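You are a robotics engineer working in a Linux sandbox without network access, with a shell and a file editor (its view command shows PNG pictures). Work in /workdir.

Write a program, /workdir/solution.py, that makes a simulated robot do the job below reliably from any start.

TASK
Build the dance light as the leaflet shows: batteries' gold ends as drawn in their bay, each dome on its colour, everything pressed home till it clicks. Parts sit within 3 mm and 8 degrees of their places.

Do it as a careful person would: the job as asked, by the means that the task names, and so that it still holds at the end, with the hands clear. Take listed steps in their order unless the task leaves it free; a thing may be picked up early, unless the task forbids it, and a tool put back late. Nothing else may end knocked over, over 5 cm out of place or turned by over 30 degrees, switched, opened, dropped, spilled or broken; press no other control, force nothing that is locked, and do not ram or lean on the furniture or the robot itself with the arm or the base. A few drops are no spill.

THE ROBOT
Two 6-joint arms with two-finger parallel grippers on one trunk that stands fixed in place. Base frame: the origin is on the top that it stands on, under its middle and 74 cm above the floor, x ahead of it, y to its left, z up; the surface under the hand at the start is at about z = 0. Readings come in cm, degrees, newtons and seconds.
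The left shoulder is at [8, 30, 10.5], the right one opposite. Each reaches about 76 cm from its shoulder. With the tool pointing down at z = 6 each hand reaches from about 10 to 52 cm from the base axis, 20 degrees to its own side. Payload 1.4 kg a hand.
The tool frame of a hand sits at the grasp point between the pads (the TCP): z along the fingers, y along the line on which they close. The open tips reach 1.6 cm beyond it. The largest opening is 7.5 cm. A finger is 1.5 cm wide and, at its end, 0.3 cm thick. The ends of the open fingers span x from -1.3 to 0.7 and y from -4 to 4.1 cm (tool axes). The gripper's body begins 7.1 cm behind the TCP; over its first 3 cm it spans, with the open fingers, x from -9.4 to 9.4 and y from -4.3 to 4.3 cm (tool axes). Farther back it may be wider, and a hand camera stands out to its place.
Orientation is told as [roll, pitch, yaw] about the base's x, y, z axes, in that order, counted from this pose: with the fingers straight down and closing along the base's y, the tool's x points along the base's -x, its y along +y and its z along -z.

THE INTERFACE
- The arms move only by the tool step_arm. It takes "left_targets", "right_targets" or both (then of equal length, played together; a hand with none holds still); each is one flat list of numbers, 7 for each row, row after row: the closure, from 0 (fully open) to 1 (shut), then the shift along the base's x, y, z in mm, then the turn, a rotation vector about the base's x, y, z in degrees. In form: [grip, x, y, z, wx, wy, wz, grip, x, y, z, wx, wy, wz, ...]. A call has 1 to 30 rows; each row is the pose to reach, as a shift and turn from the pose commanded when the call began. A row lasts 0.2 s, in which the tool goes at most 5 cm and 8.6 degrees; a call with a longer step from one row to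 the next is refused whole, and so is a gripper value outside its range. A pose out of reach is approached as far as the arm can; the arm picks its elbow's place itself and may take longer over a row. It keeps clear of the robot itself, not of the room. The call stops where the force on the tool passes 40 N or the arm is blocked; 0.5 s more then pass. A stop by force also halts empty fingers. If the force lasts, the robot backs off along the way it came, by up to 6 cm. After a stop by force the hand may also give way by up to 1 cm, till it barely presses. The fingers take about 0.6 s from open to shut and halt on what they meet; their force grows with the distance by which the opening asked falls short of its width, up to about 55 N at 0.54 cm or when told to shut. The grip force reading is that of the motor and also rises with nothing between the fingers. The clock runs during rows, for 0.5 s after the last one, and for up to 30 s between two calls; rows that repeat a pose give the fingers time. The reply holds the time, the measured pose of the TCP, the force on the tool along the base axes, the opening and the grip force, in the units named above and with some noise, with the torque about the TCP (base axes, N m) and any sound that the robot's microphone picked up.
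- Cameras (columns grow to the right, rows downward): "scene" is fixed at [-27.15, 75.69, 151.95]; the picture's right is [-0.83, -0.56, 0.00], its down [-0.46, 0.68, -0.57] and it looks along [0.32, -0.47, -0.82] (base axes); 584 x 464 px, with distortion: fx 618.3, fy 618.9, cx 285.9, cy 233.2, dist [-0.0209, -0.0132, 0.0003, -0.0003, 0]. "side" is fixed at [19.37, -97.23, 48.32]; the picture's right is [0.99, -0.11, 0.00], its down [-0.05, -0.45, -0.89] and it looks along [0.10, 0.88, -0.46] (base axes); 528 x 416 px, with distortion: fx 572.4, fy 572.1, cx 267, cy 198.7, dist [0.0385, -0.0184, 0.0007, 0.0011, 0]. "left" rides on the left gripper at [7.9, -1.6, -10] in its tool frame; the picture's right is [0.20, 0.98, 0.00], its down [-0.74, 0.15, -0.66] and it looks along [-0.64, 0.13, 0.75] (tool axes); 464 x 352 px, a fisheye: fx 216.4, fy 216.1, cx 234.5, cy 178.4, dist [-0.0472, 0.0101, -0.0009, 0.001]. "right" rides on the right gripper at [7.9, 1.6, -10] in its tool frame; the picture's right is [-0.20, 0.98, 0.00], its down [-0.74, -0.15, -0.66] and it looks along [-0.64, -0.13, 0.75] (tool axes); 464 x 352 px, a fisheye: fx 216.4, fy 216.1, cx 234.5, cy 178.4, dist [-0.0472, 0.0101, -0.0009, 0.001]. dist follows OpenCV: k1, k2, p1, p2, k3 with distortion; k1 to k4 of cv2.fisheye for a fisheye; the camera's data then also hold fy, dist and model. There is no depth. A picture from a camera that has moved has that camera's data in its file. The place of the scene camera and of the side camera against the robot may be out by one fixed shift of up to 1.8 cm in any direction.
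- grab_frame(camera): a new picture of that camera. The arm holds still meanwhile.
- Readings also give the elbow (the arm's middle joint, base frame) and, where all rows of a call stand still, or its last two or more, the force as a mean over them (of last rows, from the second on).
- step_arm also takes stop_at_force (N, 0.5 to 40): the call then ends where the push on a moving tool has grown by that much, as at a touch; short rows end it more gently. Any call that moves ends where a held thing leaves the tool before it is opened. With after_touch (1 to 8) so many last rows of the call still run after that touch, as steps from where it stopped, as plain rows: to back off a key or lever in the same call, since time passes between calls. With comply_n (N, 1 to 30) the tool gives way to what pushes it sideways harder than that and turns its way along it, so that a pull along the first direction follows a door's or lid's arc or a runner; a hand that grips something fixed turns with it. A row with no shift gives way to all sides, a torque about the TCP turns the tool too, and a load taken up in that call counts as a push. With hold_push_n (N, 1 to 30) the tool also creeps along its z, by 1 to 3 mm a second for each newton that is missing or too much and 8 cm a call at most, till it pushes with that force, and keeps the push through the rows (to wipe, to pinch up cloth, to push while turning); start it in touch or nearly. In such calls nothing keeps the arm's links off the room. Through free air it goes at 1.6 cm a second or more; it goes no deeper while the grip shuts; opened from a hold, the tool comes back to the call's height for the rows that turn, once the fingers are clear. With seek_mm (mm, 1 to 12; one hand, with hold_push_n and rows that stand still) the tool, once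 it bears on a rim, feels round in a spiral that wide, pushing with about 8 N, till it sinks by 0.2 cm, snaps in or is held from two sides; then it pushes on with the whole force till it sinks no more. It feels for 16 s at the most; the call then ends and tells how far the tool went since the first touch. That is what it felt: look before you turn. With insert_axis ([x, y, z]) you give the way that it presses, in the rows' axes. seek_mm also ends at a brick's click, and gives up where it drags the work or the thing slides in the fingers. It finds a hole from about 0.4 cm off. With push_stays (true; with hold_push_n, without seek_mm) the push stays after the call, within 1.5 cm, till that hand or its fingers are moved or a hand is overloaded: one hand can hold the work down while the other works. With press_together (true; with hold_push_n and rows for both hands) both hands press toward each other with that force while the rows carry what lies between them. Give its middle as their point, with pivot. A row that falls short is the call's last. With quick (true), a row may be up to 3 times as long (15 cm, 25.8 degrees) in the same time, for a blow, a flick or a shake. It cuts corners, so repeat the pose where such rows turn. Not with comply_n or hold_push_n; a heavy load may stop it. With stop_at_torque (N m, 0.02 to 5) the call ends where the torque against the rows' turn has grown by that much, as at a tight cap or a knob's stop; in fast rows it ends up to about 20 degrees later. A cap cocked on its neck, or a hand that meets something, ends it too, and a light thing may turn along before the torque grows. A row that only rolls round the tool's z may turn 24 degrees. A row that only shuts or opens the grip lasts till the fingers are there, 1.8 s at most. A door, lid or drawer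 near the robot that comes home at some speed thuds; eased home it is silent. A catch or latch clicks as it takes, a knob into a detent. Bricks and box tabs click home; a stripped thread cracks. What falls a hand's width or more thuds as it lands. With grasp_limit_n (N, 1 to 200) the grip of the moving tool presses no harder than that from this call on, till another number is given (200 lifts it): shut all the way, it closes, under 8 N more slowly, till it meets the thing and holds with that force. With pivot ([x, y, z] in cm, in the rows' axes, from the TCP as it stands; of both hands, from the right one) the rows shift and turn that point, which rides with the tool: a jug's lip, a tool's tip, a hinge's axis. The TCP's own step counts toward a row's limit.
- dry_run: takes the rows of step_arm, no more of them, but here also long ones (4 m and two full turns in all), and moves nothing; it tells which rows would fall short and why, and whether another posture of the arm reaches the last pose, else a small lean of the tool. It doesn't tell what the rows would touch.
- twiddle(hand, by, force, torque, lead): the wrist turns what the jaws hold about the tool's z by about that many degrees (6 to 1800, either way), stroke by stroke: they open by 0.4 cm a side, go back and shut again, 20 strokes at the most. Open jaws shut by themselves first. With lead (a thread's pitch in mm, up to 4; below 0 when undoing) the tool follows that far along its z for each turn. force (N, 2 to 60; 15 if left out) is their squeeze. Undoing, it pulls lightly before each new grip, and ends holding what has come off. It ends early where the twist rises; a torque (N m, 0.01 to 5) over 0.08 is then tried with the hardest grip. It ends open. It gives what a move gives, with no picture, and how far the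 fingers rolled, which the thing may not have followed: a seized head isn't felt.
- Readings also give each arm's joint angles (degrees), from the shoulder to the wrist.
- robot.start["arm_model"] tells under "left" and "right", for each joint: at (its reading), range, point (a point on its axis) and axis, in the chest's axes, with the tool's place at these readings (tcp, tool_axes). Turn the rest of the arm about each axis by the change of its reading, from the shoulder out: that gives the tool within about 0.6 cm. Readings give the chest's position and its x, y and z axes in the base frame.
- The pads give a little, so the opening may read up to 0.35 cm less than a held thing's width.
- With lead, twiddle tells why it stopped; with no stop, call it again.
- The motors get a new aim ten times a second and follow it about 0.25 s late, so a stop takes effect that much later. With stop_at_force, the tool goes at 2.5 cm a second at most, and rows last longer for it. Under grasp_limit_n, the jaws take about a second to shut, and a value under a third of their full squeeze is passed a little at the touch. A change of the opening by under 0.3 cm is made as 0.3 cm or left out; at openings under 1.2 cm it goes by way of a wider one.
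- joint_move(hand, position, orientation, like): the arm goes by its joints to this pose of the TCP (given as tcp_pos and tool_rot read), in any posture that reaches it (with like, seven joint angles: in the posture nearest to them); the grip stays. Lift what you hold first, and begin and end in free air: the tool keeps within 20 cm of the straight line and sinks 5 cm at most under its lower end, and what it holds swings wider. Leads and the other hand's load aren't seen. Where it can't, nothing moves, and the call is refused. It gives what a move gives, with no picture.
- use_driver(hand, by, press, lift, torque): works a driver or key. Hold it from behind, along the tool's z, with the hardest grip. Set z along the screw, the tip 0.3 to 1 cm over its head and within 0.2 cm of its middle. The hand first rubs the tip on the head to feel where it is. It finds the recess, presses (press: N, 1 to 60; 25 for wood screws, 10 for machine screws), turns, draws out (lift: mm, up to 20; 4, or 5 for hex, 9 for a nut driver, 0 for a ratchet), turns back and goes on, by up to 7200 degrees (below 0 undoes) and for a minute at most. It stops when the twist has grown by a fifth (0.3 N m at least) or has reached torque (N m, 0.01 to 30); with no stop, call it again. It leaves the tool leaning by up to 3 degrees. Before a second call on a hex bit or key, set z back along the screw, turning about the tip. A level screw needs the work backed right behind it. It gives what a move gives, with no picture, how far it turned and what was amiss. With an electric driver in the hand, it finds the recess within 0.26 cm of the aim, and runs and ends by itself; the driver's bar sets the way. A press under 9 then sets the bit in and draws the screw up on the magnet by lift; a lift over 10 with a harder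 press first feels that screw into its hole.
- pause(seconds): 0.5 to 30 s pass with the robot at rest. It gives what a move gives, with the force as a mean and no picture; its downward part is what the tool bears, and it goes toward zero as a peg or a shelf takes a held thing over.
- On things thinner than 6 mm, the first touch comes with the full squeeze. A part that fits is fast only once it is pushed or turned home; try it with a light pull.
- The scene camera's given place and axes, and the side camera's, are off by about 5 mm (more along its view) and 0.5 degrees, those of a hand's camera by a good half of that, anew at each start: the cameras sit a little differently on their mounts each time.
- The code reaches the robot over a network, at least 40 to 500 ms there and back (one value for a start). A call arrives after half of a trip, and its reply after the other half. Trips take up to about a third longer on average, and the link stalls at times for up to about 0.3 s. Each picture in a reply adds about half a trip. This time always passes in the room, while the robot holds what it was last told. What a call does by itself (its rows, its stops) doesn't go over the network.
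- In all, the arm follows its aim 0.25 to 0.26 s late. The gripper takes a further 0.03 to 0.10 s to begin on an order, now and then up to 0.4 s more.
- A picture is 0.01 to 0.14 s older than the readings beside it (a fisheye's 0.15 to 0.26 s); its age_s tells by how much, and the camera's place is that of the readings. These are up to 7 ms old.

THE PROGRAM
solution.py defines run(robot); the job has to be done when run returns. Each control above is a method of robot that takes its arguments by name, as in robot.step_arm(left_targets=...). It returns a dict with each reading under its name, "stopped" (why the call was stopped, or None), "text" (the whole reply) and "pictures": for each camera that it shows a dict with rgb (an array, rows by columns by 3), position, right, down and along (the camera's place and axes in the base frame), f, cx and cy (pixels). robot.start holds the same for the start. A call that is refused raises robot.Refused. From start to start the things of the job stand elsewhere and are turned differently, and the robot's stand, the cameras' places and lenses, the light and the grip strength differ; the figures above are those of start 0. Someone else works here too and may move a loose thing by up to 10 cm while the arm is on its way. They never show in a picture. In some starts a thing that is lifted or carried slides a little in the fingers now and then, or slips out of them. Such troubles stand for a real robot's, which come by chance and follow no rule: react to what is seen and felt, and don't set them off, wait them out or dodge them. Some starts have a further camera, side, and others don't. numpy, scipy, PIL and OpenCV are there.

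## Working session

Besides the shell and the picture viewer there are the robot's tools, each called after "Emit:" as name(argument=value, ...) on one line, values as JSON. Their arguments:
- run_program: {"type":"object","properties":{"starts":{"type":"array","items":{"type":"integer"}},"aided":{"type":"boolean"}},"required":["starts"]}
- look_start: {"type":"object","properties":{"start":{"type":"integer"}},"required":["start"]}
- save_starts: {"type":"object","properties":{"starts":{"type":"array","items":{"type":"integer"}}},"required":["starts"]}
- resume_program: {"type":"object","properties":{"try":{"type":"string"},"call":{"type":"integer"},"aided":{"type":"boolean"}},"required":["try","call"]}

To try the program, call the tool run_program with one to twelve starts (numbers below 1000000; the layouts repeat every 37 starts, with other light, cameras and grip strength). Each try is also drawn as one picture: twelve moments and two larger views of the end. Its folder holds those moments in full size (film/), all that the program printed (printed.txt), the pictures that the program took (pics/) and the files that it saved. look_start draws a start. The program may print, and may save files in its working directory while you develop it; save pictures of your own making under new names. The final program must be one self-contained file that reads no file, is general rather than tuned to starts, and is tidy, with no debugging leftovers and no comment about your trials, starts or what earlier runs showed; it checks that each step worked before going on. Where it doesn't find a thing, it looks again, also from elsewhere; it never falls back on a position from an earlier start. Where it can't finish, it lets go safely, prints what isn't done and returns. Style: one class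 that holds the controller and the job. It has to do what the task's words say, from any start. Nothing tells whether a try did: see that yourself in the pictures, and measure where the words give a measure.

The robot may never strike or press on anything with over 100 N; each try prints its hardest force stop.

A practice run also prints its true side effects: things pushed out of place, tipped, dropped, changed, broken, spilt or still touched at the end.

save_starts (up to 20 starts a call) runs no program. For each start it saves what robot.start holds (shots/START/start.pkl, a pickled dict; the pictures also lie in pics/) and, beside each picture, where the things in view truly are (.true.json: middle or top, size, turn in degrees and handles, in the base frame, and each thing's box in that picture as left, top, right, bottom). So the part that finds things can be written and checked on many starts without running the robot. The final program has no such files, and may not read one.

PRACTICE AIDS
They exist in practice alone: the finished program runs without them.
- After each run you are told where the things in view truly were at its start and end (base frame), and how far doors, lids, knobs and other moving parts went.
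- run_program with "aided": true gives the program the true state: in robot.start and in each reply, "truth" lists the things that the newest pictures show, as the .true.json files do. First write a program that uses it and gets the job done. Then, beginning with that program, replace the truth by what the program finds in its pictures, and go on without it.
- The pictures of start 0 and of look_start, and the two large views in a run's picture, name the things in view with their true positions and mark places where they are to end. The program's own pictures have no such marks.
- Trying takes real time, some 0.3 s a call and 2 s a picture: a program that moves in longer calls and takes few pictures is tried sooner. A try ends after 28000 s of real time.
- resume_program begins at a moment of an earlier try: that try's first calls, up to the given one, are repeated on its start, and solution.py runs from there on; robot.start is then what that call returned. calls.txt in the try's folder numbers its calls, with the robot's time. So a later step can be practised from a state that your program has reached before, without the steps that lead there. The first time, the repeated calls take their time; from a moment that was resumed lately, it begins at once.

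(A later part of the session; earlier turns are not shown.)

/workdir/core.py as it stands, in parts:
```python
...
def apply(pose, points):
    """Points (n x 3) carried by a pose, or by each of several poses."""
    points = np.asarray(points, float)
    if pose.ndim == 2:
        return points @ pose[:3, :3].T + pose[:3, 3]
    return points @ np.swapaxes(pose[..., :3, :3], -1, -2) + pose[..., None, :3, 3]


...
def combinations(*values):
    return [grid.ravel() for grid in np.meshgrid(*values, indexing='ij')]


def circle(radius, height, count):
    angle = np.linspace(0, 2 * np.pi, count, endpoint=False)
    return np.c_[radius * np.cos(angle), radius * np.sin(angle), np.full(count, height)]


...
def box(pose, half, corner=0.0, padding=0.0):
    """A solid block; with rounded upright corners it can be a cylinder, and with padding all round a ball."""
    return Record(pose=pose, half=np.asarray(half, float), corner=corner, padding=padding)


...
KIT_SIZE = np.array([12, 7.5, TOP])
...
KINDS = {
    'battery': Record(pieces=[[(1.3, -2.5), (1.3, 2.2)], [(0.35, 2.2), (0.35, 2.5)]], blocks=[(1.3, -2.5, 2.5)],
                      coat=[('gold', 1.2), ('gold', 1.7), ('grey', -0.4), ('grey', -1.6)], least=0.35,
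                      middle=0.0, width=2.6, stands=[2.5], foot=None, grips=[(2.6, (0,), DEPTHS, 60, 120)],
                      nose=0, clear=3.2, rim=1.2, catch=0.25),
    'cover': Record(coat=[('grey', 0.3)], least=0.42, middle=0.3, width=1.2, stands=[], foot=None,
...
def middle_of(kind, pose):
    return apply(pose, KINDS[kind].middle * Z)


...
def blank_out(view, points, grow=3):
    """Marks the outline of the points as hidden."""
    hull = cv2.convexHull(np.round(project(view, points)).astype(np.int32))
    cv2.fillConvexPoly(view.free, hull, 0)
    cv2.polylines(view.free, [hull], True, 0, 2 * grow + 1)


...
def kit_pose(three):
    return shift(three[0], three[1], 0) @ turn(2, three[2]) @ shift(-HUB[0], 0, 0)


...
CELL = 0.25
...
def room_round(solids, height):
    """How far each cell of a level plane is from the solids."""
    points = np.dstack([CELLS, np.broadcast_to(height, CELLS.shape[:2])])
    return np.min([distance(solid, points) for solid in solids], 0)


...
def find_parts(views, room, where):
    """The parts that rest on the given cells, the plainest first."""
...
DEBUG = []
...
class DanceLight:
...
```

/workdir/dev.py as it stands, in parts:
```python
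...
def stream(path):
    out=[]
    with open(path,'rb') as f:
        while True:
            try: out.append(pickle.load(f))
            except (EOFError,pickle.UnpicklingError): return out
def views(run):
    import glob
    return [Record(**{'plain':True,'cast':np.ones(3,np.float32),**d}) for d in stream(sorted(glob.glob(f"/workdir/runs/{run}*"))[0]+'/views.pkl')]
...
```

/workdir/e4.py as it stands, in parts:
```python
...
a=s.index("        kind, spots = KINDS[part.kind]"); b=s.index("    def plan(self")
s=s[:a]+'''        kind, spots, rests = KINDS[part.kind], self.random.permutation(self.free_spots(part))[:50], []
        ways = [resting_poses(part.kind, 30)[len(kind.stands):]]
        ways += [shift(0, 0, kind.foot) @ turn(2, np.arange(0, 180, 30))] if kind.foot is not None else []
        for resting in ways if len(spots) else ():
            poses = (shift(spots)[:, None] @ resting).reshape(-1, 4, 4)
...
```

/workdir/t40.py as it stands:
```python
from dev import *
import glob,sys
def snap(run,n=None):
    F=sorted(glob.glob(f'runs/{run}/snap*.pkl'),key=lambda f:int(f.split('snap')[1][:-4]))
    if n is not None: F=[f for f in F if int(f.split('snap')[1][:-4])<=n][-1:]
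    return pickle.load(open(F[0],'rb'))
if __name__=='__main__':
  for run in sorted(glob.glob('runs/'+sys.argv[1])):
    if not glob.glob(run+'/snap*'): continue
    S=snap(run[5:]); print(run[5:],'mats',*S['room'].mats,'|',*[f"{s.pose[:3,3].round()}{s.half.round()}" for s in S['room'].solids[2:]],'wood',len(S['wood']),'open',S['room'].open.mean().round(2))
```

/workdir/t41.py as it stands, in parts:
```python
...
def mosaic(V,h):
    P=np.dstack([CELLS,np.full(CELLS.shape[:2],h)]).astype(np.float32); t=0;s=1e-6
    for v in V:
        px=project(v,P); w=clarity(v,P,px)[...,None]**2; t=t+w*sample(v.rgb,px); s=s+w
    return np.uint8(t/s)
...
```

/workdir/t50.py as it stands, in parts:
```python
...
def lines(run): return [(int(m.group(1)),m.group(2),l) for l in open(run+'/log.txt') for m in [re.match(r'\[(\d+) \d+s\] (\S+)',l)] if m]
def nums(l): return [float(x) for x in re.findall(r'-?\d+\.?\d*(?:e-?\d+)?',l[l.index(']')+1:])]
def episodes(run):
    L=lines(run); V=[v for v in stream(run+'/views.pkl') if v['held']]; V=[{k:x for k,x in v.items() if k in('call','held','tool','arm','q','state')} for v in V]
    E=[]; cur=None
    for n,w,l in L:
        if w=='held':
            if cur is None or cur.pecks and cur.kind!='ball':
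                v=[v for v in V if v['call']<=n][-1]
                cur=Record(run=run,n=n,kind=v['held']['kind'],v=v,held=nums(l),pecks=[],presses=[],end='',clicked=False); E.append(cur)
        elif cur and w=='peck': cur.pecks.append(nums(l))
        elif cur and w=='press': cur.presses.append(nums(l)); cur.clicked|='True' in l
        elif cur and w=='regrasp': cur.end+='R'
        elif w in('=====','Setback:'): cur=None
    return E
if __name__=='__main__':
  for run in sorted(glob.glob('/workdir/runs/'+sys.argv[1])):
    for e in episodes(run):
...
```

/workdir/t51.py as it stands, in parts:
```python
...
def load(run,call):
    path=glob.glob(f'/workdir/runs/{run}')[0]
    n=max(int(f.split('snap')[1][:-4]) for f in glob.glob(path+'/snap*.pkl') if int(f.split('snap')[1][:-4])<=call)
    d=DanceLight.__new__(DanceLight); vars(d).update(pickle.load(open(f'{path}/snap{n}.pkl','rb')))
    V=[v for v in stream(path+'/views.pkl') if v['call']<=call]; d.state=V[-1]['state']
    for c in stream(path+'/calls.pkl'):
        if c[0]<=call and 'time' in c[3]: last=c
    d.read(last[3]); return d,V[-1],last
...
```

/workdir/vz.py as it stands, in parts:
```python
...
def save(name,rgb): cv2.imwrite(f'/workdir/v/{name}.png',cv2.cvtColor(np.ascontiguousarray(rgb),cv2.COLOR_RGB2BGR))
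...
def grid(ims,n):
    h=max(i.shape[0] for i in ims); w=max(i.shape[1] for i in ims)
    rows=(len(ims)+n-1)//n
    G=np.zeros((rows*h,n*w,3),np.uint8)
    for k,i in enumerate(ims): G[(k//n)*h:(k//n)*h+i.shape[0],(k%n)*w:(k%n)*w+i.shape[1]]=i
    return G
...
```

View /workdir/v/a.png

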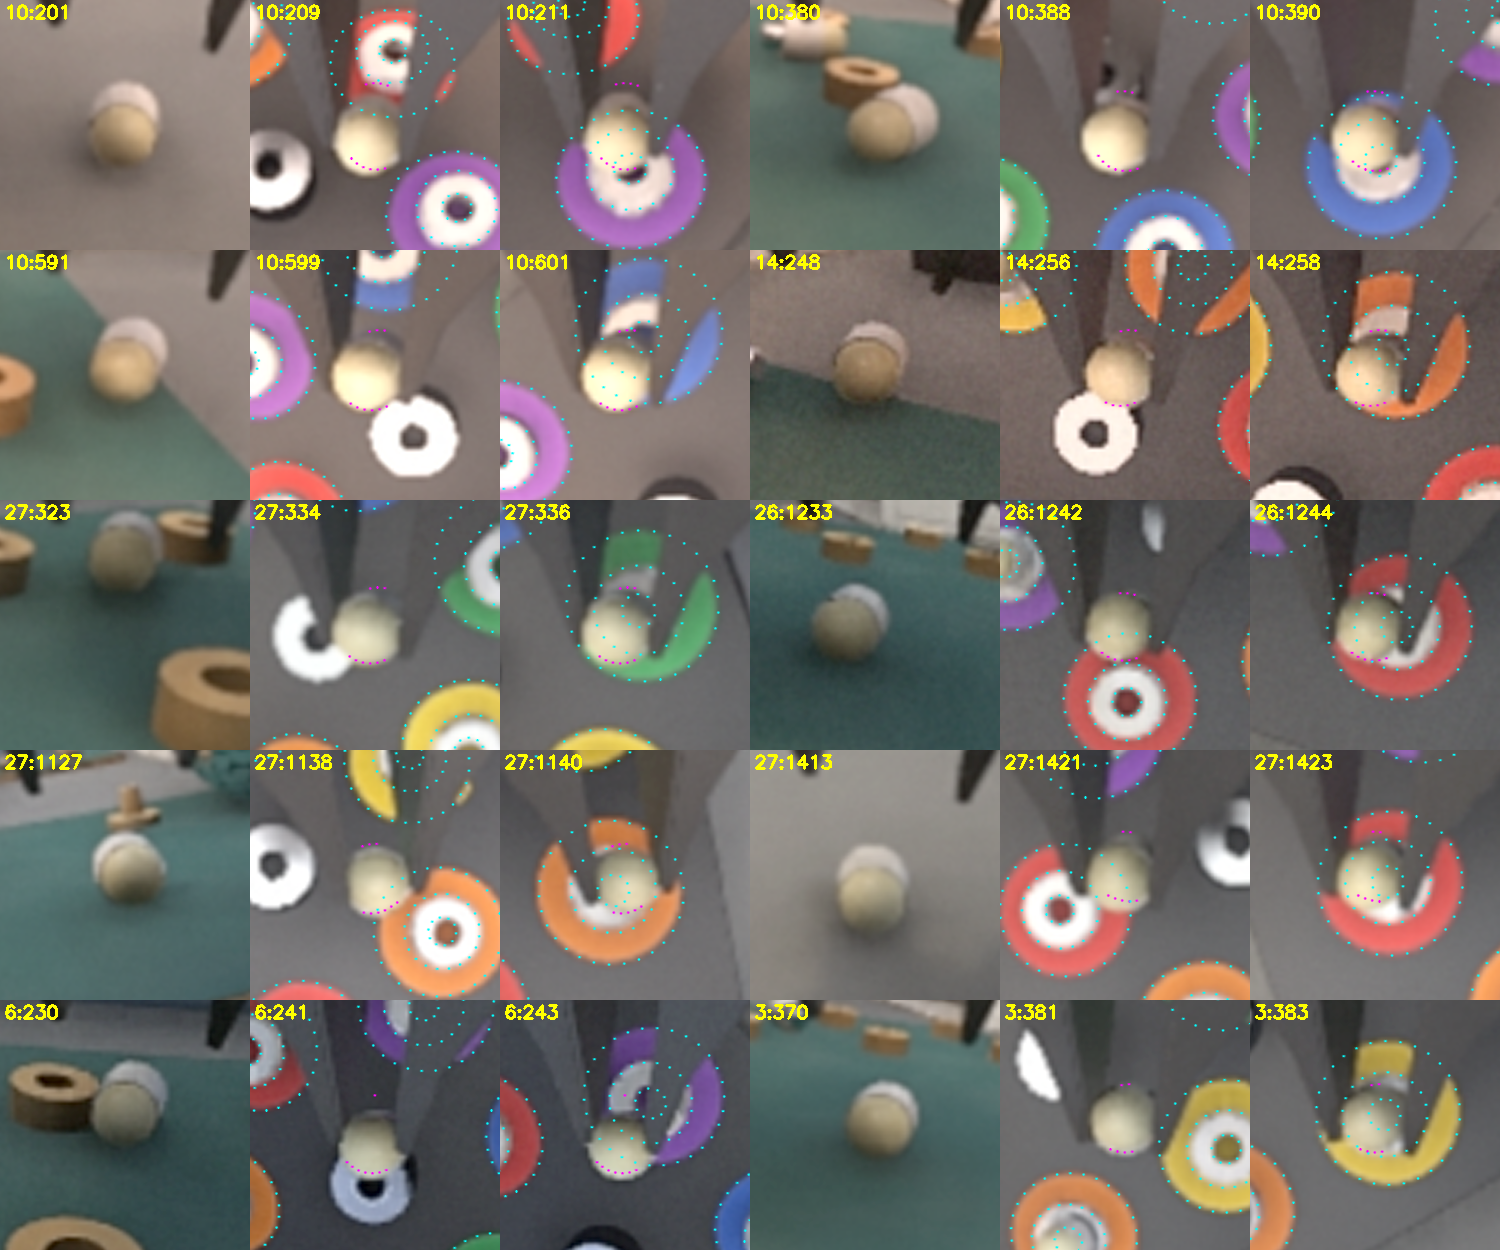

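```bash
cd /workdir && cat > t56.py <<'EOF'
from t50 import *
for run in sorted(glob.glob('/workdir/runs/'+sys.argv[1])):
    L=lines(run); out=[]; kind=None
    for i,(n,w,l) in enumerate(L):
        if w=='=====': kind=l.split()[3]
        if w=='plan' and kind==sys.argv[2]:
            j=max(k for k in range(i) if L[k][1]=='inspect'); a=nums(L[j][2])
            nxt=[x for x in L[i+1:] if x[1] in('=====','plan','Setback:')][:1]; end=nxt[0][0] if nxt else 9999
            pk=sum(1 for x in L if x[1]=='peck' and n<x[0]<=end)
            out.append('%d:z%.2f/f%.2f/%s%s'%(n,a[6],a[7],pk if 'True' in l else 'relay','!' if nxt and nxt[0][1]=='Setback:' else ''))
    print(run.split('start')[1],' '.join(out).replace('0.','.').replace('z.00/','').replace('z-.00/',''))
EOF
python3 t56.py '031*' bulb; echo; python3 t56.py '031*' dome; python3 t56.py '031*' knob;  python3 t56.py '031*' battery; python3 t56.py '031*' spindle;  python3 t56.py '031*' ball
```

```text
10 176:z.20/f.87/relay 197:z.66/f.73/12! 327:f.98/relay 348:f.82/1 376:z.42/f.76/12! 496:f.87/relay 519:f.93/2 554:z.05/f.86/3 587:f.98/42! 810:z.11/f.98/11 888:z.03/f.93/5 935:z.12/f.96/relay 959:f.96/relay 983:f.83/1
11 227:f1.02/1 284:f.99/1 348:f.91/relay 375:f.92/1 486:f.89/relay 510:f.91/1
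12 179:z.41/f.40/0! 238:f.97/1 310:f.95/1 343:f.88/40! 570:f1.01/1 601:f.98/relay 624:f.99/1 656:f.97/relay 679:z.13/f.95/relay 702:z.11/f.95/1
13 271:f.97/1 301:z.04/f.92/relay 326:f.92/relay 345:f.93/1 376:z-.05/f.96/2 413:f.93/relay 434:f.90/13 523:z.06/f1.01/relay 549:f1.00/1 580:z.07/f.96/relay 605:f.91/1
14 196:z.01/f.93/relay 216:z.01/f.85/1 244:f.97/42! 498:z1.00/f.96/1 528:z.01/f.97/relay 553:f.94/42! 820:z.01/f1.05/12 898:f.86/relay 921:f.92/1
26 537:z.41/f.38/relay 565:f.63/3 603:z.01/f.85/relay 626:f.88/1 656:z.41/f.61/relay 681:f.98/0! 707:z.05/f.70/9 790:z.41/f.74/relay! 802:z.06/f.88/relay 825:f.96/1 855:f.64/relay 877:z.04/f.93/42! 1126:z1.00/f.88/1 1154:z.07/f.96/relay 1173:f.89/0! 1202:f.95/0! 1229:z.08/f.92/42! 1449:z1.00/f.88/6
27 229:z.08/f1.02/0! 249:f.98/2 284:f1.01/2 319:f.94/42! 589:f.86/19 719:f.96/42! 973:f.92/0! 999:f.90/0! 1064:z.11/f.86/1 1095:f.77/relay 1123:z.17/f.66/32! 1332:f.91/relay! 1354:f.86/relay 1379:f.95/0! 1409:z.28/f.80/42! 1635:f.93/relay 1656:f.97/0! 1667:f.90/0! 1678:f.95/relay 1704:f.95/relay 1727:f.80/0! 1754:f.97/0!
3 203:z.01/f.98/2 234:f1.04/1 262:f1.02/1 292:f1.04/relay 313:f.88/1 345:f1.01/relay 366:f.99/35! 573:z1.00/f.76/1 604:f.92/relay 628:f.93/1
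34 168:f1.03/1 196:f1.03/1 228:f.91/relay 250:f.97/relay 270:f.92/1 297:f1.00/relay! 350:f.96/relay 376:f.88/0! 397:f.75/relay 423:f.86/relay 444:f.91/5 491:f.87/relay 512:z.01/f.86/42! 898:z.42/f.45/0! 954:f.86/relay 975:z.03/f.93/1! 1160:z.91/f1.04/0! 1174:z.96/f.73/0! 1187:z.97/f.77/0! 1203:z.95/f.61/0! 1219:z.95/f.41/0!
4 231:f.97/1 264:f.91/0! 285:f.91/1 318:f.94/relay 342:f1.05/1 370:f.84/relay 393:f.82/7 477:f.97/relay 500:f1.00/relay 526:f.95/1 558:f.94/relay 584:f.75/1
6 166:f1.01/1 195:f.96/1 226:f.88/20 335:f.93/relay 360:f.94/0! 382:f.95/0! 406:f.86/relay 431:z.41/f.91/1 458:f.90/relay 480:f1.03/1 515:f.74/relay 538:f.76/1
9 219:f.94/1 248:f.86/6 315:f.95/1 343:f.90/relay 363:f.90/1 395:f.81/relay! 455:f.75/relay 475:z.01/f.97/1!

10 1011:z.01/f.90/relay 1039:z1.00/f.94/1 1068:z.01/f.87/relay 1092:f.87/1 1121:z.01/f.85/relay 1145:z1.00/f.93/1 1177:z.36/f.93/1 1206:z.01/f.87/relay 1231:z1.00/f.77/1 1264:z.01/f.87/relay 1288:z1.00/f.90/1
11 
12 
13 634:z.01/f.92/1 662:z.01/f.90/relay 688:z1.00/f.91/1 721:z.01/f.84/relay 743:z.01/f.81/1 772:z.02/f.87/relay 794:z1.00/f.94/1 825:z.01/f.83/relay 853:z1.00/f.79/1 883:z.01/f.91/relay 905:z.02/f.88/7
14 
26 1500:z.01/f.93/1 1528:f.80/relay! 1592:z.01/f.93/relay 1615:f.91/relay 1639:z1.00/f.91/1 1702:z.01/f.87/relay! 1846:z.01/f.91/relay 1872:z-.01/f.88/0! 1932:z.01/f.88/1 1991:z.01/f.89/relay 2016:z1.00/f.88/5 2136:z.01/f.86/relay 2159:z1.00/f.89/1!
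27 
3 656:z.01/f.91/1 685:z.01/f.87/1 715:z.01/f.94/relay 740:z1.00/f.93/2 778:z.01/f.90/relay 806:z.01/f.91/1 836:z.01/f.93/relay 860:f.86/1 889:z.01/f.90/relay 913:z.01/f.91/1
34 
4 616:z.01/f.90/1 647:z.02/f.82/relay 670:z.01/f.90/1 701:f.89/relay! 813:z.01/f.90/1 845:z.02/f.86/relay! 866:z.01/f.88/relay! 891:z.01/f.86/relay 919:z1.00/f.81/1 950:z.01/f.92/relay 977:z.01/f.91/relay 1001:z1.00/f.94/1 1031:z.01/f.87/relay 1057:z1.00/f.88/2
6 570:z.01/f.86/relay 595:z1.00/f.89/1 626:z.01/f.91/1 659:z.01/f.87/relay 686:z1.00/f.83/1 725:f.93/relay 753:z1.00/f.93/1 783:f.84/relay 807:f.81/1 837:z.01/f.90/relay 863:z.01/f.92/1
9 
10 1318:z1.00/f.95/1
11 
12 
13 990:z1.00/f.99/4
14 
26 
27 
3 949:z1.00/f.81/relay 980:z1.00/f.90/0! 1012:z1.00/f.93/0! 1037:z1.00/f.98/1
34 
4 1095:z1.00/f1.01/1
6 900:z1.00/f.97/1
9 
10 84:z.01/f.64/1 117:z-.01/f.55/1
11 86:f.56/1 114:z-.01/f.65/2
12 89:f.57/1 121:z-.01/f.61/1
13 87:f.56/relay 111:f.69/1 149:z-.01/f.55/relay 173:f.63/1
14 86:z-.01/f.74/1 117:z.01/f.63/relay 142:z-.01/f.80/1
26 123:f.53/1 178:f.57/relay! 252:z-.01/f.56/relay! 273:f.57/relay! 300:f.44/relay! 371:f.52/1
27 121:f.56/1 150:f.66/relay 173:f.60/1
3 82:z-.01/f.75/1 111:f.56/1
34 82:f.57/1 111:z-.01/f.57/1
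4 81:f.63/1 112:f.61/1
6 81:f.56/1 111:z-.01/f.69/1
9 81:z-.01/f.62/1 164:f.63/1
10 1351:z1.00/f.68/4
11 
12 
13 1038:z1.00/f.61/5
14 
26 
27 
3 1070:z1.00/f.72/1
34 
4 1126:z1.00/f.73/3
6 931:z1.00/f.68/1
9 
10 1396:z.01/f.36/relay! 1473:z-.47/f.42/relay! 1520:z.02/f.47/2
11 
12 
13 1094:z-.49/f.30/relay!
14 
26 
27 
3 1104:z1.00/f.63/2
34 
4 1167:z1.00/f.68/11
6 962:z1.00/f.74/2
9 
```

```bash
cd /workdir && cat src/e_room.py; sed -n 1,75p src/c_kitvision.py; cat t41.py
```

```text
# ---------------------------------------------------------------- seeing the room

CELL = 0.25
CELLS = np.stack(np.meshgrid(np.arange(0, 84, CELL), np.arange(-72, 72, CELL), indexing='ij'), -1)
MAT_SIZE = np.array([29.4, 21.0])
LEAFLET_SIZE, LEAFLET_LEAN = (42, 30), 27
TUB_SIZE, WOOD_HEIGHT = np.array([30.5, 21, 11]), 0.8


def clarity(view, points, pixels=None):
    """How well a picture shows points on the table: best from near and above."""
    away = view.pose[:3, 3] - points
    return (30 * np.maximum(away[..., 2], 0) / norm(away) ** 2) ** 3 * is_free(view, project(view, points) if pixels is None else pixels)


def clearest(views, place):
    """The two or three pictures that show a place best."""
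    marks = np.array([clarity(view, np.r_[place, 1] + circle(1.5, 0, 4)).min() for view in views])
    return [views[k] for rank, k in enumerate(np.argsort(-marks)[:3]) if marks[k] >= (0, 0.03, 0.2)[rank] * marks.max()]


def overhead(views, height, *names, backdrop=None):
    """Maps of a level plane: how well each cell is seen, and how much it has of each of the named looks.

    With a backdrop, only what is seen against its cells counts.
    """
    points = np.dstack([CELLS, np.broadcast_to(height, CELLS.shape[:2])]).astype(np.float32)
    seen, maps = 1e-3, [0] * len(names)
    for view in views:
        pixels, eye = project(view, points), view.pose[:3, 3]
        weight = np.float32(clarity(view, points, pixels))
        if backdrop is not None:
            weight *= at_cells(backdrop, points + (points - eye) * points[..., 2:] / (eye[2] - points[..., 2:]))
        seen = seen + weight
        maps = [total + weight * look_at(view, name, pixels) for total, name in zip(maps, names)]
    return [seen] + [total / seen for total in maps]


def mean_over(chart, size):
    """The mean of a map over a rectangle round each cell."""
    cells = 2 * np.round(np.array(size) / CELL / 2).astype(int) + 1
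    return cv2.blur(np.float32(chart), (int(cells[1]), int(cells[0])), borderType=cv2.BORDER_CONSTANT)


def peaks(chart, apart, least, most):
    """The places of a map's highest peaks."""
    chart, found = chart.copy(), []
    while len(found) < most and chart.max() > least:
        found.append(CELLS[np.unravel_index(chart.argmax(), chart.shape)])
        chart[norm(CELLS - found[-1]) < apart] = 0
    return found


def at_cells(chart, places):
    return sample(np.float32(chart), ((places[..., :2] - CELLS[0, 0]) / CELL)[..., ::-1])


def patches(mask, least):
    """The upright rectangles (middle, half size) round a map's patches that cover at least so much."""
    stats = cv2.connectedComponentsWithStats(np.uint8(mask))[2][1:]
    return [(CELLS[0, 0] + CELL * (np.array([top, left]) + np.array([rows - 1, columns - 1]) / 2),
             CELL * np.array([rows, columns]) / 2) for left, top, columns, rows, area in stats if area * CELL ** 2 > least]


def room_round(solids, height):
    """How far each cell of a level plane is from the solids."""
    points = np.dstack([CELLS, np.broadcast_to(height, CELLS.shape[:2])])
    return np.min([distance(solid, points) for solid in solids], 0)


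def ground(room, places):
    """The height of the table, or of a mat, at the places."""
    return MAT * np.any([(np.abs(places[..., :2] - mat) < MAT_SIZE / 2).all(-1) for mat in room.mats], 0)


def map_room(views):
    """The mats, the leaflet, the tub and the wall, and which cells are open table."""
    mat = overhead(views, MAT, 'mat')[1]
    room = Record(mats=peaks(mean_over(mat, MAT_SIZE), MAT_SIZE[0], 0.4, 2))
    if len(room.mats) < 2:
        return None
    room.solids = [box(shift(*middle, MAT / 2), (*MAT_SIZE / 2, MAT / 2)) for middle in room.mats]

    seen, paper, table = overhead(views, 0, 'paper', 'table')
    strip = mean_over(paper, (1.5, LEAFLET_SIZE[0]))
    behind_mats = np.abs(CELLS[..., 0] - room.mats[0][0] - MAT_SIZE[0] / 2) < MAT_SIZE[0] / 2
    foot = peaks((np.roll(strip, -3, 0) - np.roll(strip, 4, 0)) * behind_mats, 1, 0.25, 1)
    if not foot:
        return None
    x, y, yaw = combinations(np.arange(-1.5, 1.6, CELL), np.arange(-6, 6.1, 0.5), np.arange(-10, 11))
    feet = shift(foot[0][0] + x, foot[0][1] + y, 0) @ turn(2, yaw)
    inside = np.stack(combinations((0.4, 0.9), np.linspace(-0.49, 0.49, 40) * LEAFLET_SIZE[0], [0]), 1)
    foot = feet[(at_cells(paper, apply(feet, inside)) - at_cells(paper, apply(feet, inside - 1.3 * X))).sum(1).argmax()]
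    tall = [box(foot @ turn(1, LEAFLET_LEAN) @ shift(10, 0, LEAFLET_SIZE[1] / 2),
                (10.2, LEAFLET_SIZE[0] / 2 + 0.5, LEAFLET_SIZE[1] / 2 + 0.5))]

    tub = mean_over(overhead(views, TUB_SIZE[2], 'tub')[1] - 0.2, TUB_SIZE[:2])
    tall += [box(shift(*middle, TUB_SIZE[2] / 2), TUB_SIZE / 2 + 0.8) for middle in peaks(tub, 1, 0.05, 1)]

    beside = np.abs(np.abs(CELLS[0, :, 1] - foot[1, 3]) - LEAFLET_SIZE[0] / 2 - 18) < 10
    rows = np.average(table[:, beside], 1, seen[:, beside]) > 0.4
    wall = foot[0, 3] + np.clip(CELLS[rows, 0, 0].max(initial=0) - foot[0, 3], 15, 21)  # the leaflet leans toward it
    tall.append(box(shift(wall + 10, 0, 30), (10, 90, 30)))

    bare = cv2.morphologyEx(np.uint8(table + mat > 0.5), cv2.MORPH_CLOSE, np.ones((41, 41), np.uint8)) > 0
    room.open = bare & (room_round(tall + ROBOT_FEET, 0.1) > 0.3) & (CELLS[..., 0] > 5)
    room.solids += tall
    return room


def find_wood(views, room, parts):
    """The wooden rings, rails and holders on the mats."""
    wood = (overhead(views, MAT + 0.6, 'wood')[1] > 0.4) & (mean_over(ground(room, CELLS), (1.5, 1.5)) > 0.99 * MAT)
    for part in parts:
        if part.kind in ('battery', 'dome', 'ball'):
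            wood &= norm(CELLS - part.pose[:2, 3]) > 0.5 + np.abs(skin(part.kind, 8) @ part.pose[:2, :3].T).max()
    return [box(shift(*middle, MAT + WOOD_HEIGHT / 2), (*half, WOOD_HEIGHT / 2), half.min())
            for middle, half in patches(wood, 0.4)]


def cover_chart(edges):
    """How much like the outline of the cover a map's edges are round each cell."""
    points = np.stack(combinations(*[np.arange(-28, 29) * CELL] * 2, [0]), 1)
    best = 0
    for yaw in range(0, 180, 6):
        away = distance(box(turn(2, yaw), PLATE * [1, 1, 100]), points).reshape(57, 57)
        rim, inner = np.abs(away) < 0.3, (away < -0.6) & (away > -1.6)
        best = np.maximum(best, cv2.filter2D(np.float32(edges), -1, np.float32(rim / rim.sum() - inner / inner.sum())))
    return best


def levels_near(room, place):
    """The heights of what a part near a place may rest on."""
    return np.unique(ground(room, place[:2] + circle(2, 0, 8)[:, :2]))


def find_parts(views, room, where):
    """The parts that rest on the given cells, the plainest first."""
    level = ground(room, CELLS)
    *colours, gold, pale, wood, mat, table, edges = overhead(
        views, level + 1.2, *HUES, 'gold', 'pale', 'wood', 'mat', 'table', 'glitter', backdrop=room.open)[1:]
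    flat = overhead(views, level + 0.3, 'glitter', backdrop=room.open)[1]
    glitter = mean_over(overhead(views, level + 4.2, 'glitter')[1], (5, 5)) * (room_round(room.solids[2:], 3.75) > 3)
    odd = mean_over(0.5 * edges + 0.5 * np.where(level > 0, 1 - mat, 1 - table) - wood, (1.5, 1.5))
    odd *= (mean_over(room.open, (6, 6)) > 0.99) * (1 - 3 * np.abs(mean_over(level, (3, 3)) - level))
    # What to look for: kinds, colour, a map of where they may be, its least peak, how many peaks, and how far off.
    searches = [(['dome'], colour, mean_over(chart, (2, 2)), 0.35, 3, 1.0) for colour, chart in zip(HUES, colours)]
    searches += [(['battery'], None, mean_over(gold, (1.5, 1.5)), 0.25, 6, 2.2),
                 (['ball'], None, glitter, 0.3, 3, 2.4),
                 (['cover'], None, cover_chart(flat), 0.06, 5, 1.0),
                 (['bulb', 'knob'], None, mean_over(pale, (1, 1)), 0.3, 14, 0.8),
                 (['spindle'], None, odd, 0.3, 6, 1.2)]
    parts, space = [], np.where(where & room.open, 9.0, 0.0)
    for kinds, colour, chart, least, most, reach in searches:
        margin = 0.3 if 'bulb' in kinds else 0.9
        for place in peaks(chart * (space > margin), 1.3 * max(reach, KINDS[kinds[0]].width), least, most):
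            if at_cells(space, place) > margin:
                near = clearest(views, place)
                guesses = [Record(kind=kind, colour=colour, seat=None, built=False) for kind in kinds]
                for part in guesses:
                    part.pose, part.fit, _ = locate(near, part, place, levels_near(room, place), reach, 30)
                part = max(guesses, key=lambda part: part.fit - 0.14 * (part.kind == 'knob'))
                DEBUG.append((kinds, colour, place, at_cells(chart, place).round(2), [round(float(f.fit), 2) for f in guesses], middle_of(part.kind, part.pose), part.pose[:3, 2]))
                part.fit -= 0.12 * (part.kind == 'spindle' and part.pose[2, 2] < 0.5)
                if part.fit > KINDS[part.kind].least:
                    parts.append(part)
                    space = np.minimum(space, room_round(part_solids(part.kind, part.pose), middle_of(part.kind, part.pose)[2]))
    return sorted(parts, key=lambda part: -part.fit)
DEBUG = []


def gold_side(view, kit, seat):
    """Above zero if the battery drawn on the bay's floor at a seat has its gold end toward the base's y."""
    total = 0
    for sign in (1, -1):
        points = apply(kit, np.stack(combinations(BAY[0] + np.array([-0.5, 0, 0.5]), seat + sign * np.array([0.9, 1.3, 1.7]),
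                                                  [BAY[2]]), 1))
        pixels = project(view, points)
        colours = sample(view.rgb, pixels)[is_free(view, pixels) & ~hidden(view, points, kit_solids(kit))]
        if len(colours) < 6:
            return 0
        total += sign * warmth(colours.mean(0))
    return total
# ---------------------------------------------------------------- seeing the base

def camera_pose(picture):
    pose = shift(picture['position'])
    u, _, v = np.linalg.svd(np.c_[picture['right'], picture['down'], picture['along']])
    pose[:3, :3] = u @ v
    return pose


def make_view(picture):
    """A picture with its lens told as a polynomial in the ray's angle; `free` marks the pixels that show the room."""
    dist, rgb = picture['dist'], np.ascontiguousarray(picture['rgb'])
    free = np.zeros(rgb.shape[:2], np.uint8)
    free[3:-3, 3:-3] = 1
    if picture['model'] == 'fisheye':
        lens = np.r_[dist[::-1], 1]
        rows, columns = np.indices(free.shape)
        free[np.hypot(columns - free.shape[1] / 2, rows - free.shape[0] / 2) > 0.475 * free.shape[1]] = 0
    else:
        angle = np.linspace(0.01, 0.6, 40)
        flat = np.tan(angle)
        lens = np.polyfit(angle ** 2, flat * np.polyval([dist[4], dist[1], dist[0], 1], flat ** 2) / angle, 3)
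    return Record(rgb=rgb, field=free, free=free, lens=lens, pose=camera_pose(picture), plain=True,
                  focal=np.array([picture['f'], picture['fy']]), centre=np.array([picture['cx'], picture['cy']]))


def blank_out(view, points, grow=3):
    """Marks the outline of the points as hidden."""
    hull = cv2.convexHull(np.round(project(view, points)).astype(np.int32))
    cv2.fillConvexPoly(view.free, hull, 0)
    cv2.polylines(view.free, [hull], True, 0, 2 * grow + 1)


def mask_hand(view, width, grow=3):
    """The picture with the pixels marked that the gripper may hide."""
    masked = Record(**{**vars(view), 'free': view.field.copy()})
    for sign in (1, -1):
        blank_out(masked, apply(view.tool, finger_points(width, sign)), grow)
    blank_out(masked, apply(view.tool, np.stack(combinations((-10, 1), (-4.6, 0, 4.6), (-7, -10)), 1)))
    return masked


def is_free(view, pixels):
    return sample(view.free, pixels) > 0


def table_greys(view):
    """The tints that the camera gives to the grey table in front of the robot."""
    pixels = project(view, np.stack(combinations(np.arange(10, 45, 3), np.arange(-30, 31, 3), [0]), 1))
    colours = sample(view.rgb, pixels)[is_free(view, pixels)] + 1.0
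    tints = colours / colours.mean(1, keepdims=True)
    return tints[(np.abs(tints - 1) < [0.18, 0.06, 0.18]).all(1) & (colours.mean(1) > 55)]


def balanced(view):
    """The picture without its grain and the camera's colour cast."""
    return cv2.GaussianBlur(view.rgb, (0, 0), 0.8).astype(np.float32) / view.cast


def colour_masks(view, least=0.5):
    """The pixels that have each of the six colours."""
    hsv = cv2.cvtColor(balanced(view) / 255, cv2.COLOR_RGB2HSV)
    hue, saturation, value = np.moveaxis(hsv, -1, 0)
    return {colour: ((hue - low) % 360 < (high - low) % 360) & (value > 0.2) & (view.free > 0)
            & (saturation > {'orange': 0.6, 'yellow': 0.5}.get(colour, least)) for colour, (low, high) in HUES.items()}


def blobs(view, mask, height):
    """Patches of a mask, each with its place on a level plane and the area that it turns to the camera."""
    found = []
    for contour in cv2.findContours(mask.astype(np.uint8), cv2.RETR_EXTERNAL, cv2.CHAIN_APPROX_NONE)[0]:
        hull = cv2.convexHull(contour)
        moments = cv2.moments(hull)
        if moments['m00'] > 6:
            pixel = np.array([moments['m10'], moments['m01']]) / moments['m00']
from dev import *
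from t40 import snap
import sys
from PIL import Image
def stock_views(run):
    V=views(run); S=snap(run)
    # the first survey: views between calibration and the first 'stock' note
    import re
    L=open(f'runs/{run}/log.txt').read()
    end=int(re.search(r'\[(\d+) \d+s\] stock',L).group(1))
    K=[int(x) for x in re.findall(r'\[(\d+) \d+s\] kit',L)]
    V=[v for v in V if v.call<=end]
    G={'left':np.ones((1,3)),'right':np.ones((1,3))}
    for v in V: G[v.arm]=np.vstack([G[v.arm],table_greys(v)])[:1500]; v.cast=np.median(G[v.arm],0).astype(np.float32)
    V=[v for v in V[16:] if v.call not in K]
    kit=kit_pose(S['state'][34:])
    for v in V: blank_out(v, apply(kit, KIT_SIZE * np.stack(combinations((-1, 0, 1), (-1, 0, 1), (0, 1)), 1)), 1)
    return V,S
def mosaic(V,h):
    P=np.dstack([CELLS,np.full(CELLS.shape[:2],h)]).astype(np.float32); t=0;s=1e-6
    for v in V:
        px=project(v,P); w=clarity(v,P,px)[...,None]**2; t=t+w*sample(v.rgb,px); s=s+w
    return np.uint8(t/s)
if __name__=='__main__':
  rows=[]
  for run in sys.argv[1:]:
    V,S=stock_views(run); print(run,len(V))
    g=lambda a: np.uint8(np.dstack([a]*3)*255)
    tub=overhead(V,TUB_HEIGHT,'tub')[1]; seen,table,mat=overhead(V,0,'table','mat')
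    rows.append(np.hstack([x[::-1,::-1][40:,:330] for x in (mosaic(V,0),mosaic(V,11),g(tub),g(np.clip(table+mat,0,1)))]))
  Image.fromarray(np.vstack(rows)).save('v/a.png')
```

```bash
cd /workdir && cat > t57.py <<'EOF'
"""surveys offline"""
from dev import *
from t50 import lines,nums
import glob,sys,vz
from t41 import mosaic
_V={}
def allviews(run):
    if run not in _V: _V.clear(); _V[run]=views(run+'/../'+run) if False else [Record(**d) for d in stream(f'/workdir/runs/{run}/views.pkl')]
    return _V[run]
def snapat(run,n,after=False):
    path='/workdir/runs/'+run; S=sorted(int(f.split('snap')[1][:-4]) for f in glob.glob(path+'/snap*.pkl'))
    m=([s for s in S if s>=n] or S[-1:])[0] if after else ([s for s in S if s<=n] or S[:1])[-1]
    d=DanceLight.__new__(DanceLight); vars(d).update(pickle.load(open(f'{path}/snap{m}.pkl','rb'))); return d
def surveys(run): return [n for n,w,l in lines('/workdir/runs/'+run) if w=='stock']
def survey(run,n):
    L=lines('/workdir/runs/'+run); V=allviews(run); d=snapat(run,n)
    if n==surveys(run)[0]: W=[v for v in V if v.call<=n][16:]
    else:
        a=max(m for m,w,l in L if m<n and w!='kit'); W=[v for v in V if a<v.call<=n and not v.held]
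    kit=kit_pose(W[-1].state[34:]); W=[Record(**{**vars(v),'free':v.free.copy()}) for v in W]
    for v in W: blank_out(v, apply(kit, KIT_SIZE * np.stack(combinations((-1, 0, 1), (-1, 0, 1), (0, 1)), 1)), 1)
    return W,d,kit
def cell(p): return int((p[1]+72)/CELL),int(p[0]/CELL)
if __name__=='__main__':
    ims=[]
    for a in sys.argv[1:]:
        r,k=a.split(':'); run='031_start'+r; n=surveys(run)[int(k)]; W,d,kit=survey(run,n); DEBUG.clear()
        t=time.time(); F=find_parts(W,d.room,room_round([box(kit,KIT_SIZE)],1)>0); print(a,n,len(W),round(time.time()-t,1))
        for e in DEBUG:
            if e[0][0] in('ball','battery') : print('  ',e[0],e[2],e[3],e[4],e[5],e[6])
        im=mosaic(W,1.5); im[~d.room.open]=im[~d.room.open]*[1,.7,.7]; im=vz.up(im,2)
        for p in F: cv2.circle(im,tuple(2*x for x in cell(middle_of(p.kind,p.pose))),int(4*KINDS[p.kind].width)+8,(255,0,255),1)
        ims.append(vz.lab(vz.fl(im[:560,130:1100]),a))
    vz.save('a',vz.grid(ims,2))
EOF
python3 t57.py 14:0 26:0 27:0 9:2 13:3 34:1
```

```text
14:0 78 15 25.8
   ['battery'] [26. 13.] 0.85 [0.54] [24.58 12.76  2.13] [ 1.   -0.01 -0.  ]
   ['battery'] [26.   18.75] 0.8 [0.53] [24.56 18.39  2.07] [ 1.   -0.01 -0.  ]
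   ['battery'] [ 54.5  -38.75] 0.26 [0.13] [ 52.28 -39.04   1.29] [ 0.38  0.93 -0.  ]
   ['ball'] [ 50.  -22.5] 0.7 [0.21] [ 47.68 -23.98   3.68] [ 0.75 -0.45 -0.48]
   ['ball'] [51.25 -1.  ] 0.69 [0.19] [53.62  1.03  3.66] [-0.01  0.87 -0.49]
   ['ball'] [66.75 15.25] 0.44 [0.21] [68.44 12.8   4.24] [-0.01  0.01  1.  ]
26:0 76 14 24.7
   ['battery'] [20.5  27.25] 0.85 [0.36] [19.69 27.96  2.2 ] [1. 0. 0.]
   ['battery'] [20.75 33.  ] 0.66 [0.15] [18.9  32.17  2.06] [ 1.   -0.   -0.01]
   ['battery'] [53.75 -8.5 ] 0.3 [0.07] [51.52 -8.31  2.39] [-0.    0.01  1.  ]
   ['ball'] [45.75 -9.5 ] 0.69 [0.31] [ 45.54 -11.72   4.81] [ 0.44  0.77 -0.47]
   ['ball'] [ 61.5 -12.5] 0.59 [0.05] [ 60.13 -11.79   3.83] [ 0.43  0.76 -0.49]
   ['ball'] [45.75 15.  ] 0.51 [0.01] [48.22 17.53  3.77] [-0.41 -0.77 -0.48]
27:0 77 14 23.0
   ['battery'] [23.   32.75] 0.87 [0.56] [21.68 32.86  2.07] [ 1.   -0.04  0.  ]
   ['battery'] [23.75 50.5 ] 0.64 [0.26] [23.12 48.87  1.2 ] [ 0.53  0.85 -0.  ]
   ['ball'] [46.   -6.25] 0.61 [0.2] [48.44 -4.66  4.58] [-0.01 -0.02  1.  ]
   ['ball'] [46.   16.25] 0.51 [0.01] [48.37 16.18  3.74] [-0.41  0.78 -0.48]
   ['ball'] [ 45.25 -16.5 ] 0.46 [0.48] [ 45.8  -14.08   3.53] [ 0.03 -0.86 -0.51]
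9:2 451 13 23.4
   ['battery'] [ 48.25 -23.75] 0.32 [0.17] [ 46.96 -25.11   2.1 ] [-0.83 -0.56 -0.  ]
   ['ball'] [ 45. -14.] 0.73 [0.54] [ 44.71 -14.17   5.29] [-0.02 -0.    1.  ]
   ['ball'] [52.75 20.  ] 0.6 [0.12] [54.98 21.34  4.54] [ 0. -0.  1.]
   ['ball'] [52.5   5.25] 0.51 [0.14] [55.09  2.78  3.82] [ 0.06 -0.87 -0.49]
13:3 1196 15 20.0
   ['ball'] [ 51.5  -10.75] 0.63 [0.16] [ 53.94 -13.12   4.64] [-0.  0.  1.]
   ['ball'] [51.75 11.25] 0.6 [0.23] [54.33 12.94  3.79] [-0.11 -0.87 -0.49]
   ['ball'] [ 40.   -33.75] 0.39 [0.16] [ 41.02 -32.47   3.73] [-0.02 -0.87 -0.48]
34:1 346 14 25.4
   ['battery'] [39.75 33.75] 0.35 [-0.17] [39.1  35.24  2.18] [ 0.53 -0.85 -0.  ]
   ['ball'] [49.  -6.5] 0.74 [0.02] [47.3  -6.71  3.75] [-0.45  0.75 -0.49]
   ['ball'] [52.25  3.75] 0.71 [0.14] [54.73  5.04  4.54] [-0.    0.01  1.  ]
   ['ball'] [ 5.25 69.  ] 0.63 [-0.09] [ 4.18 68.61  3.82] [-0.72  0.49 -0.49]
```

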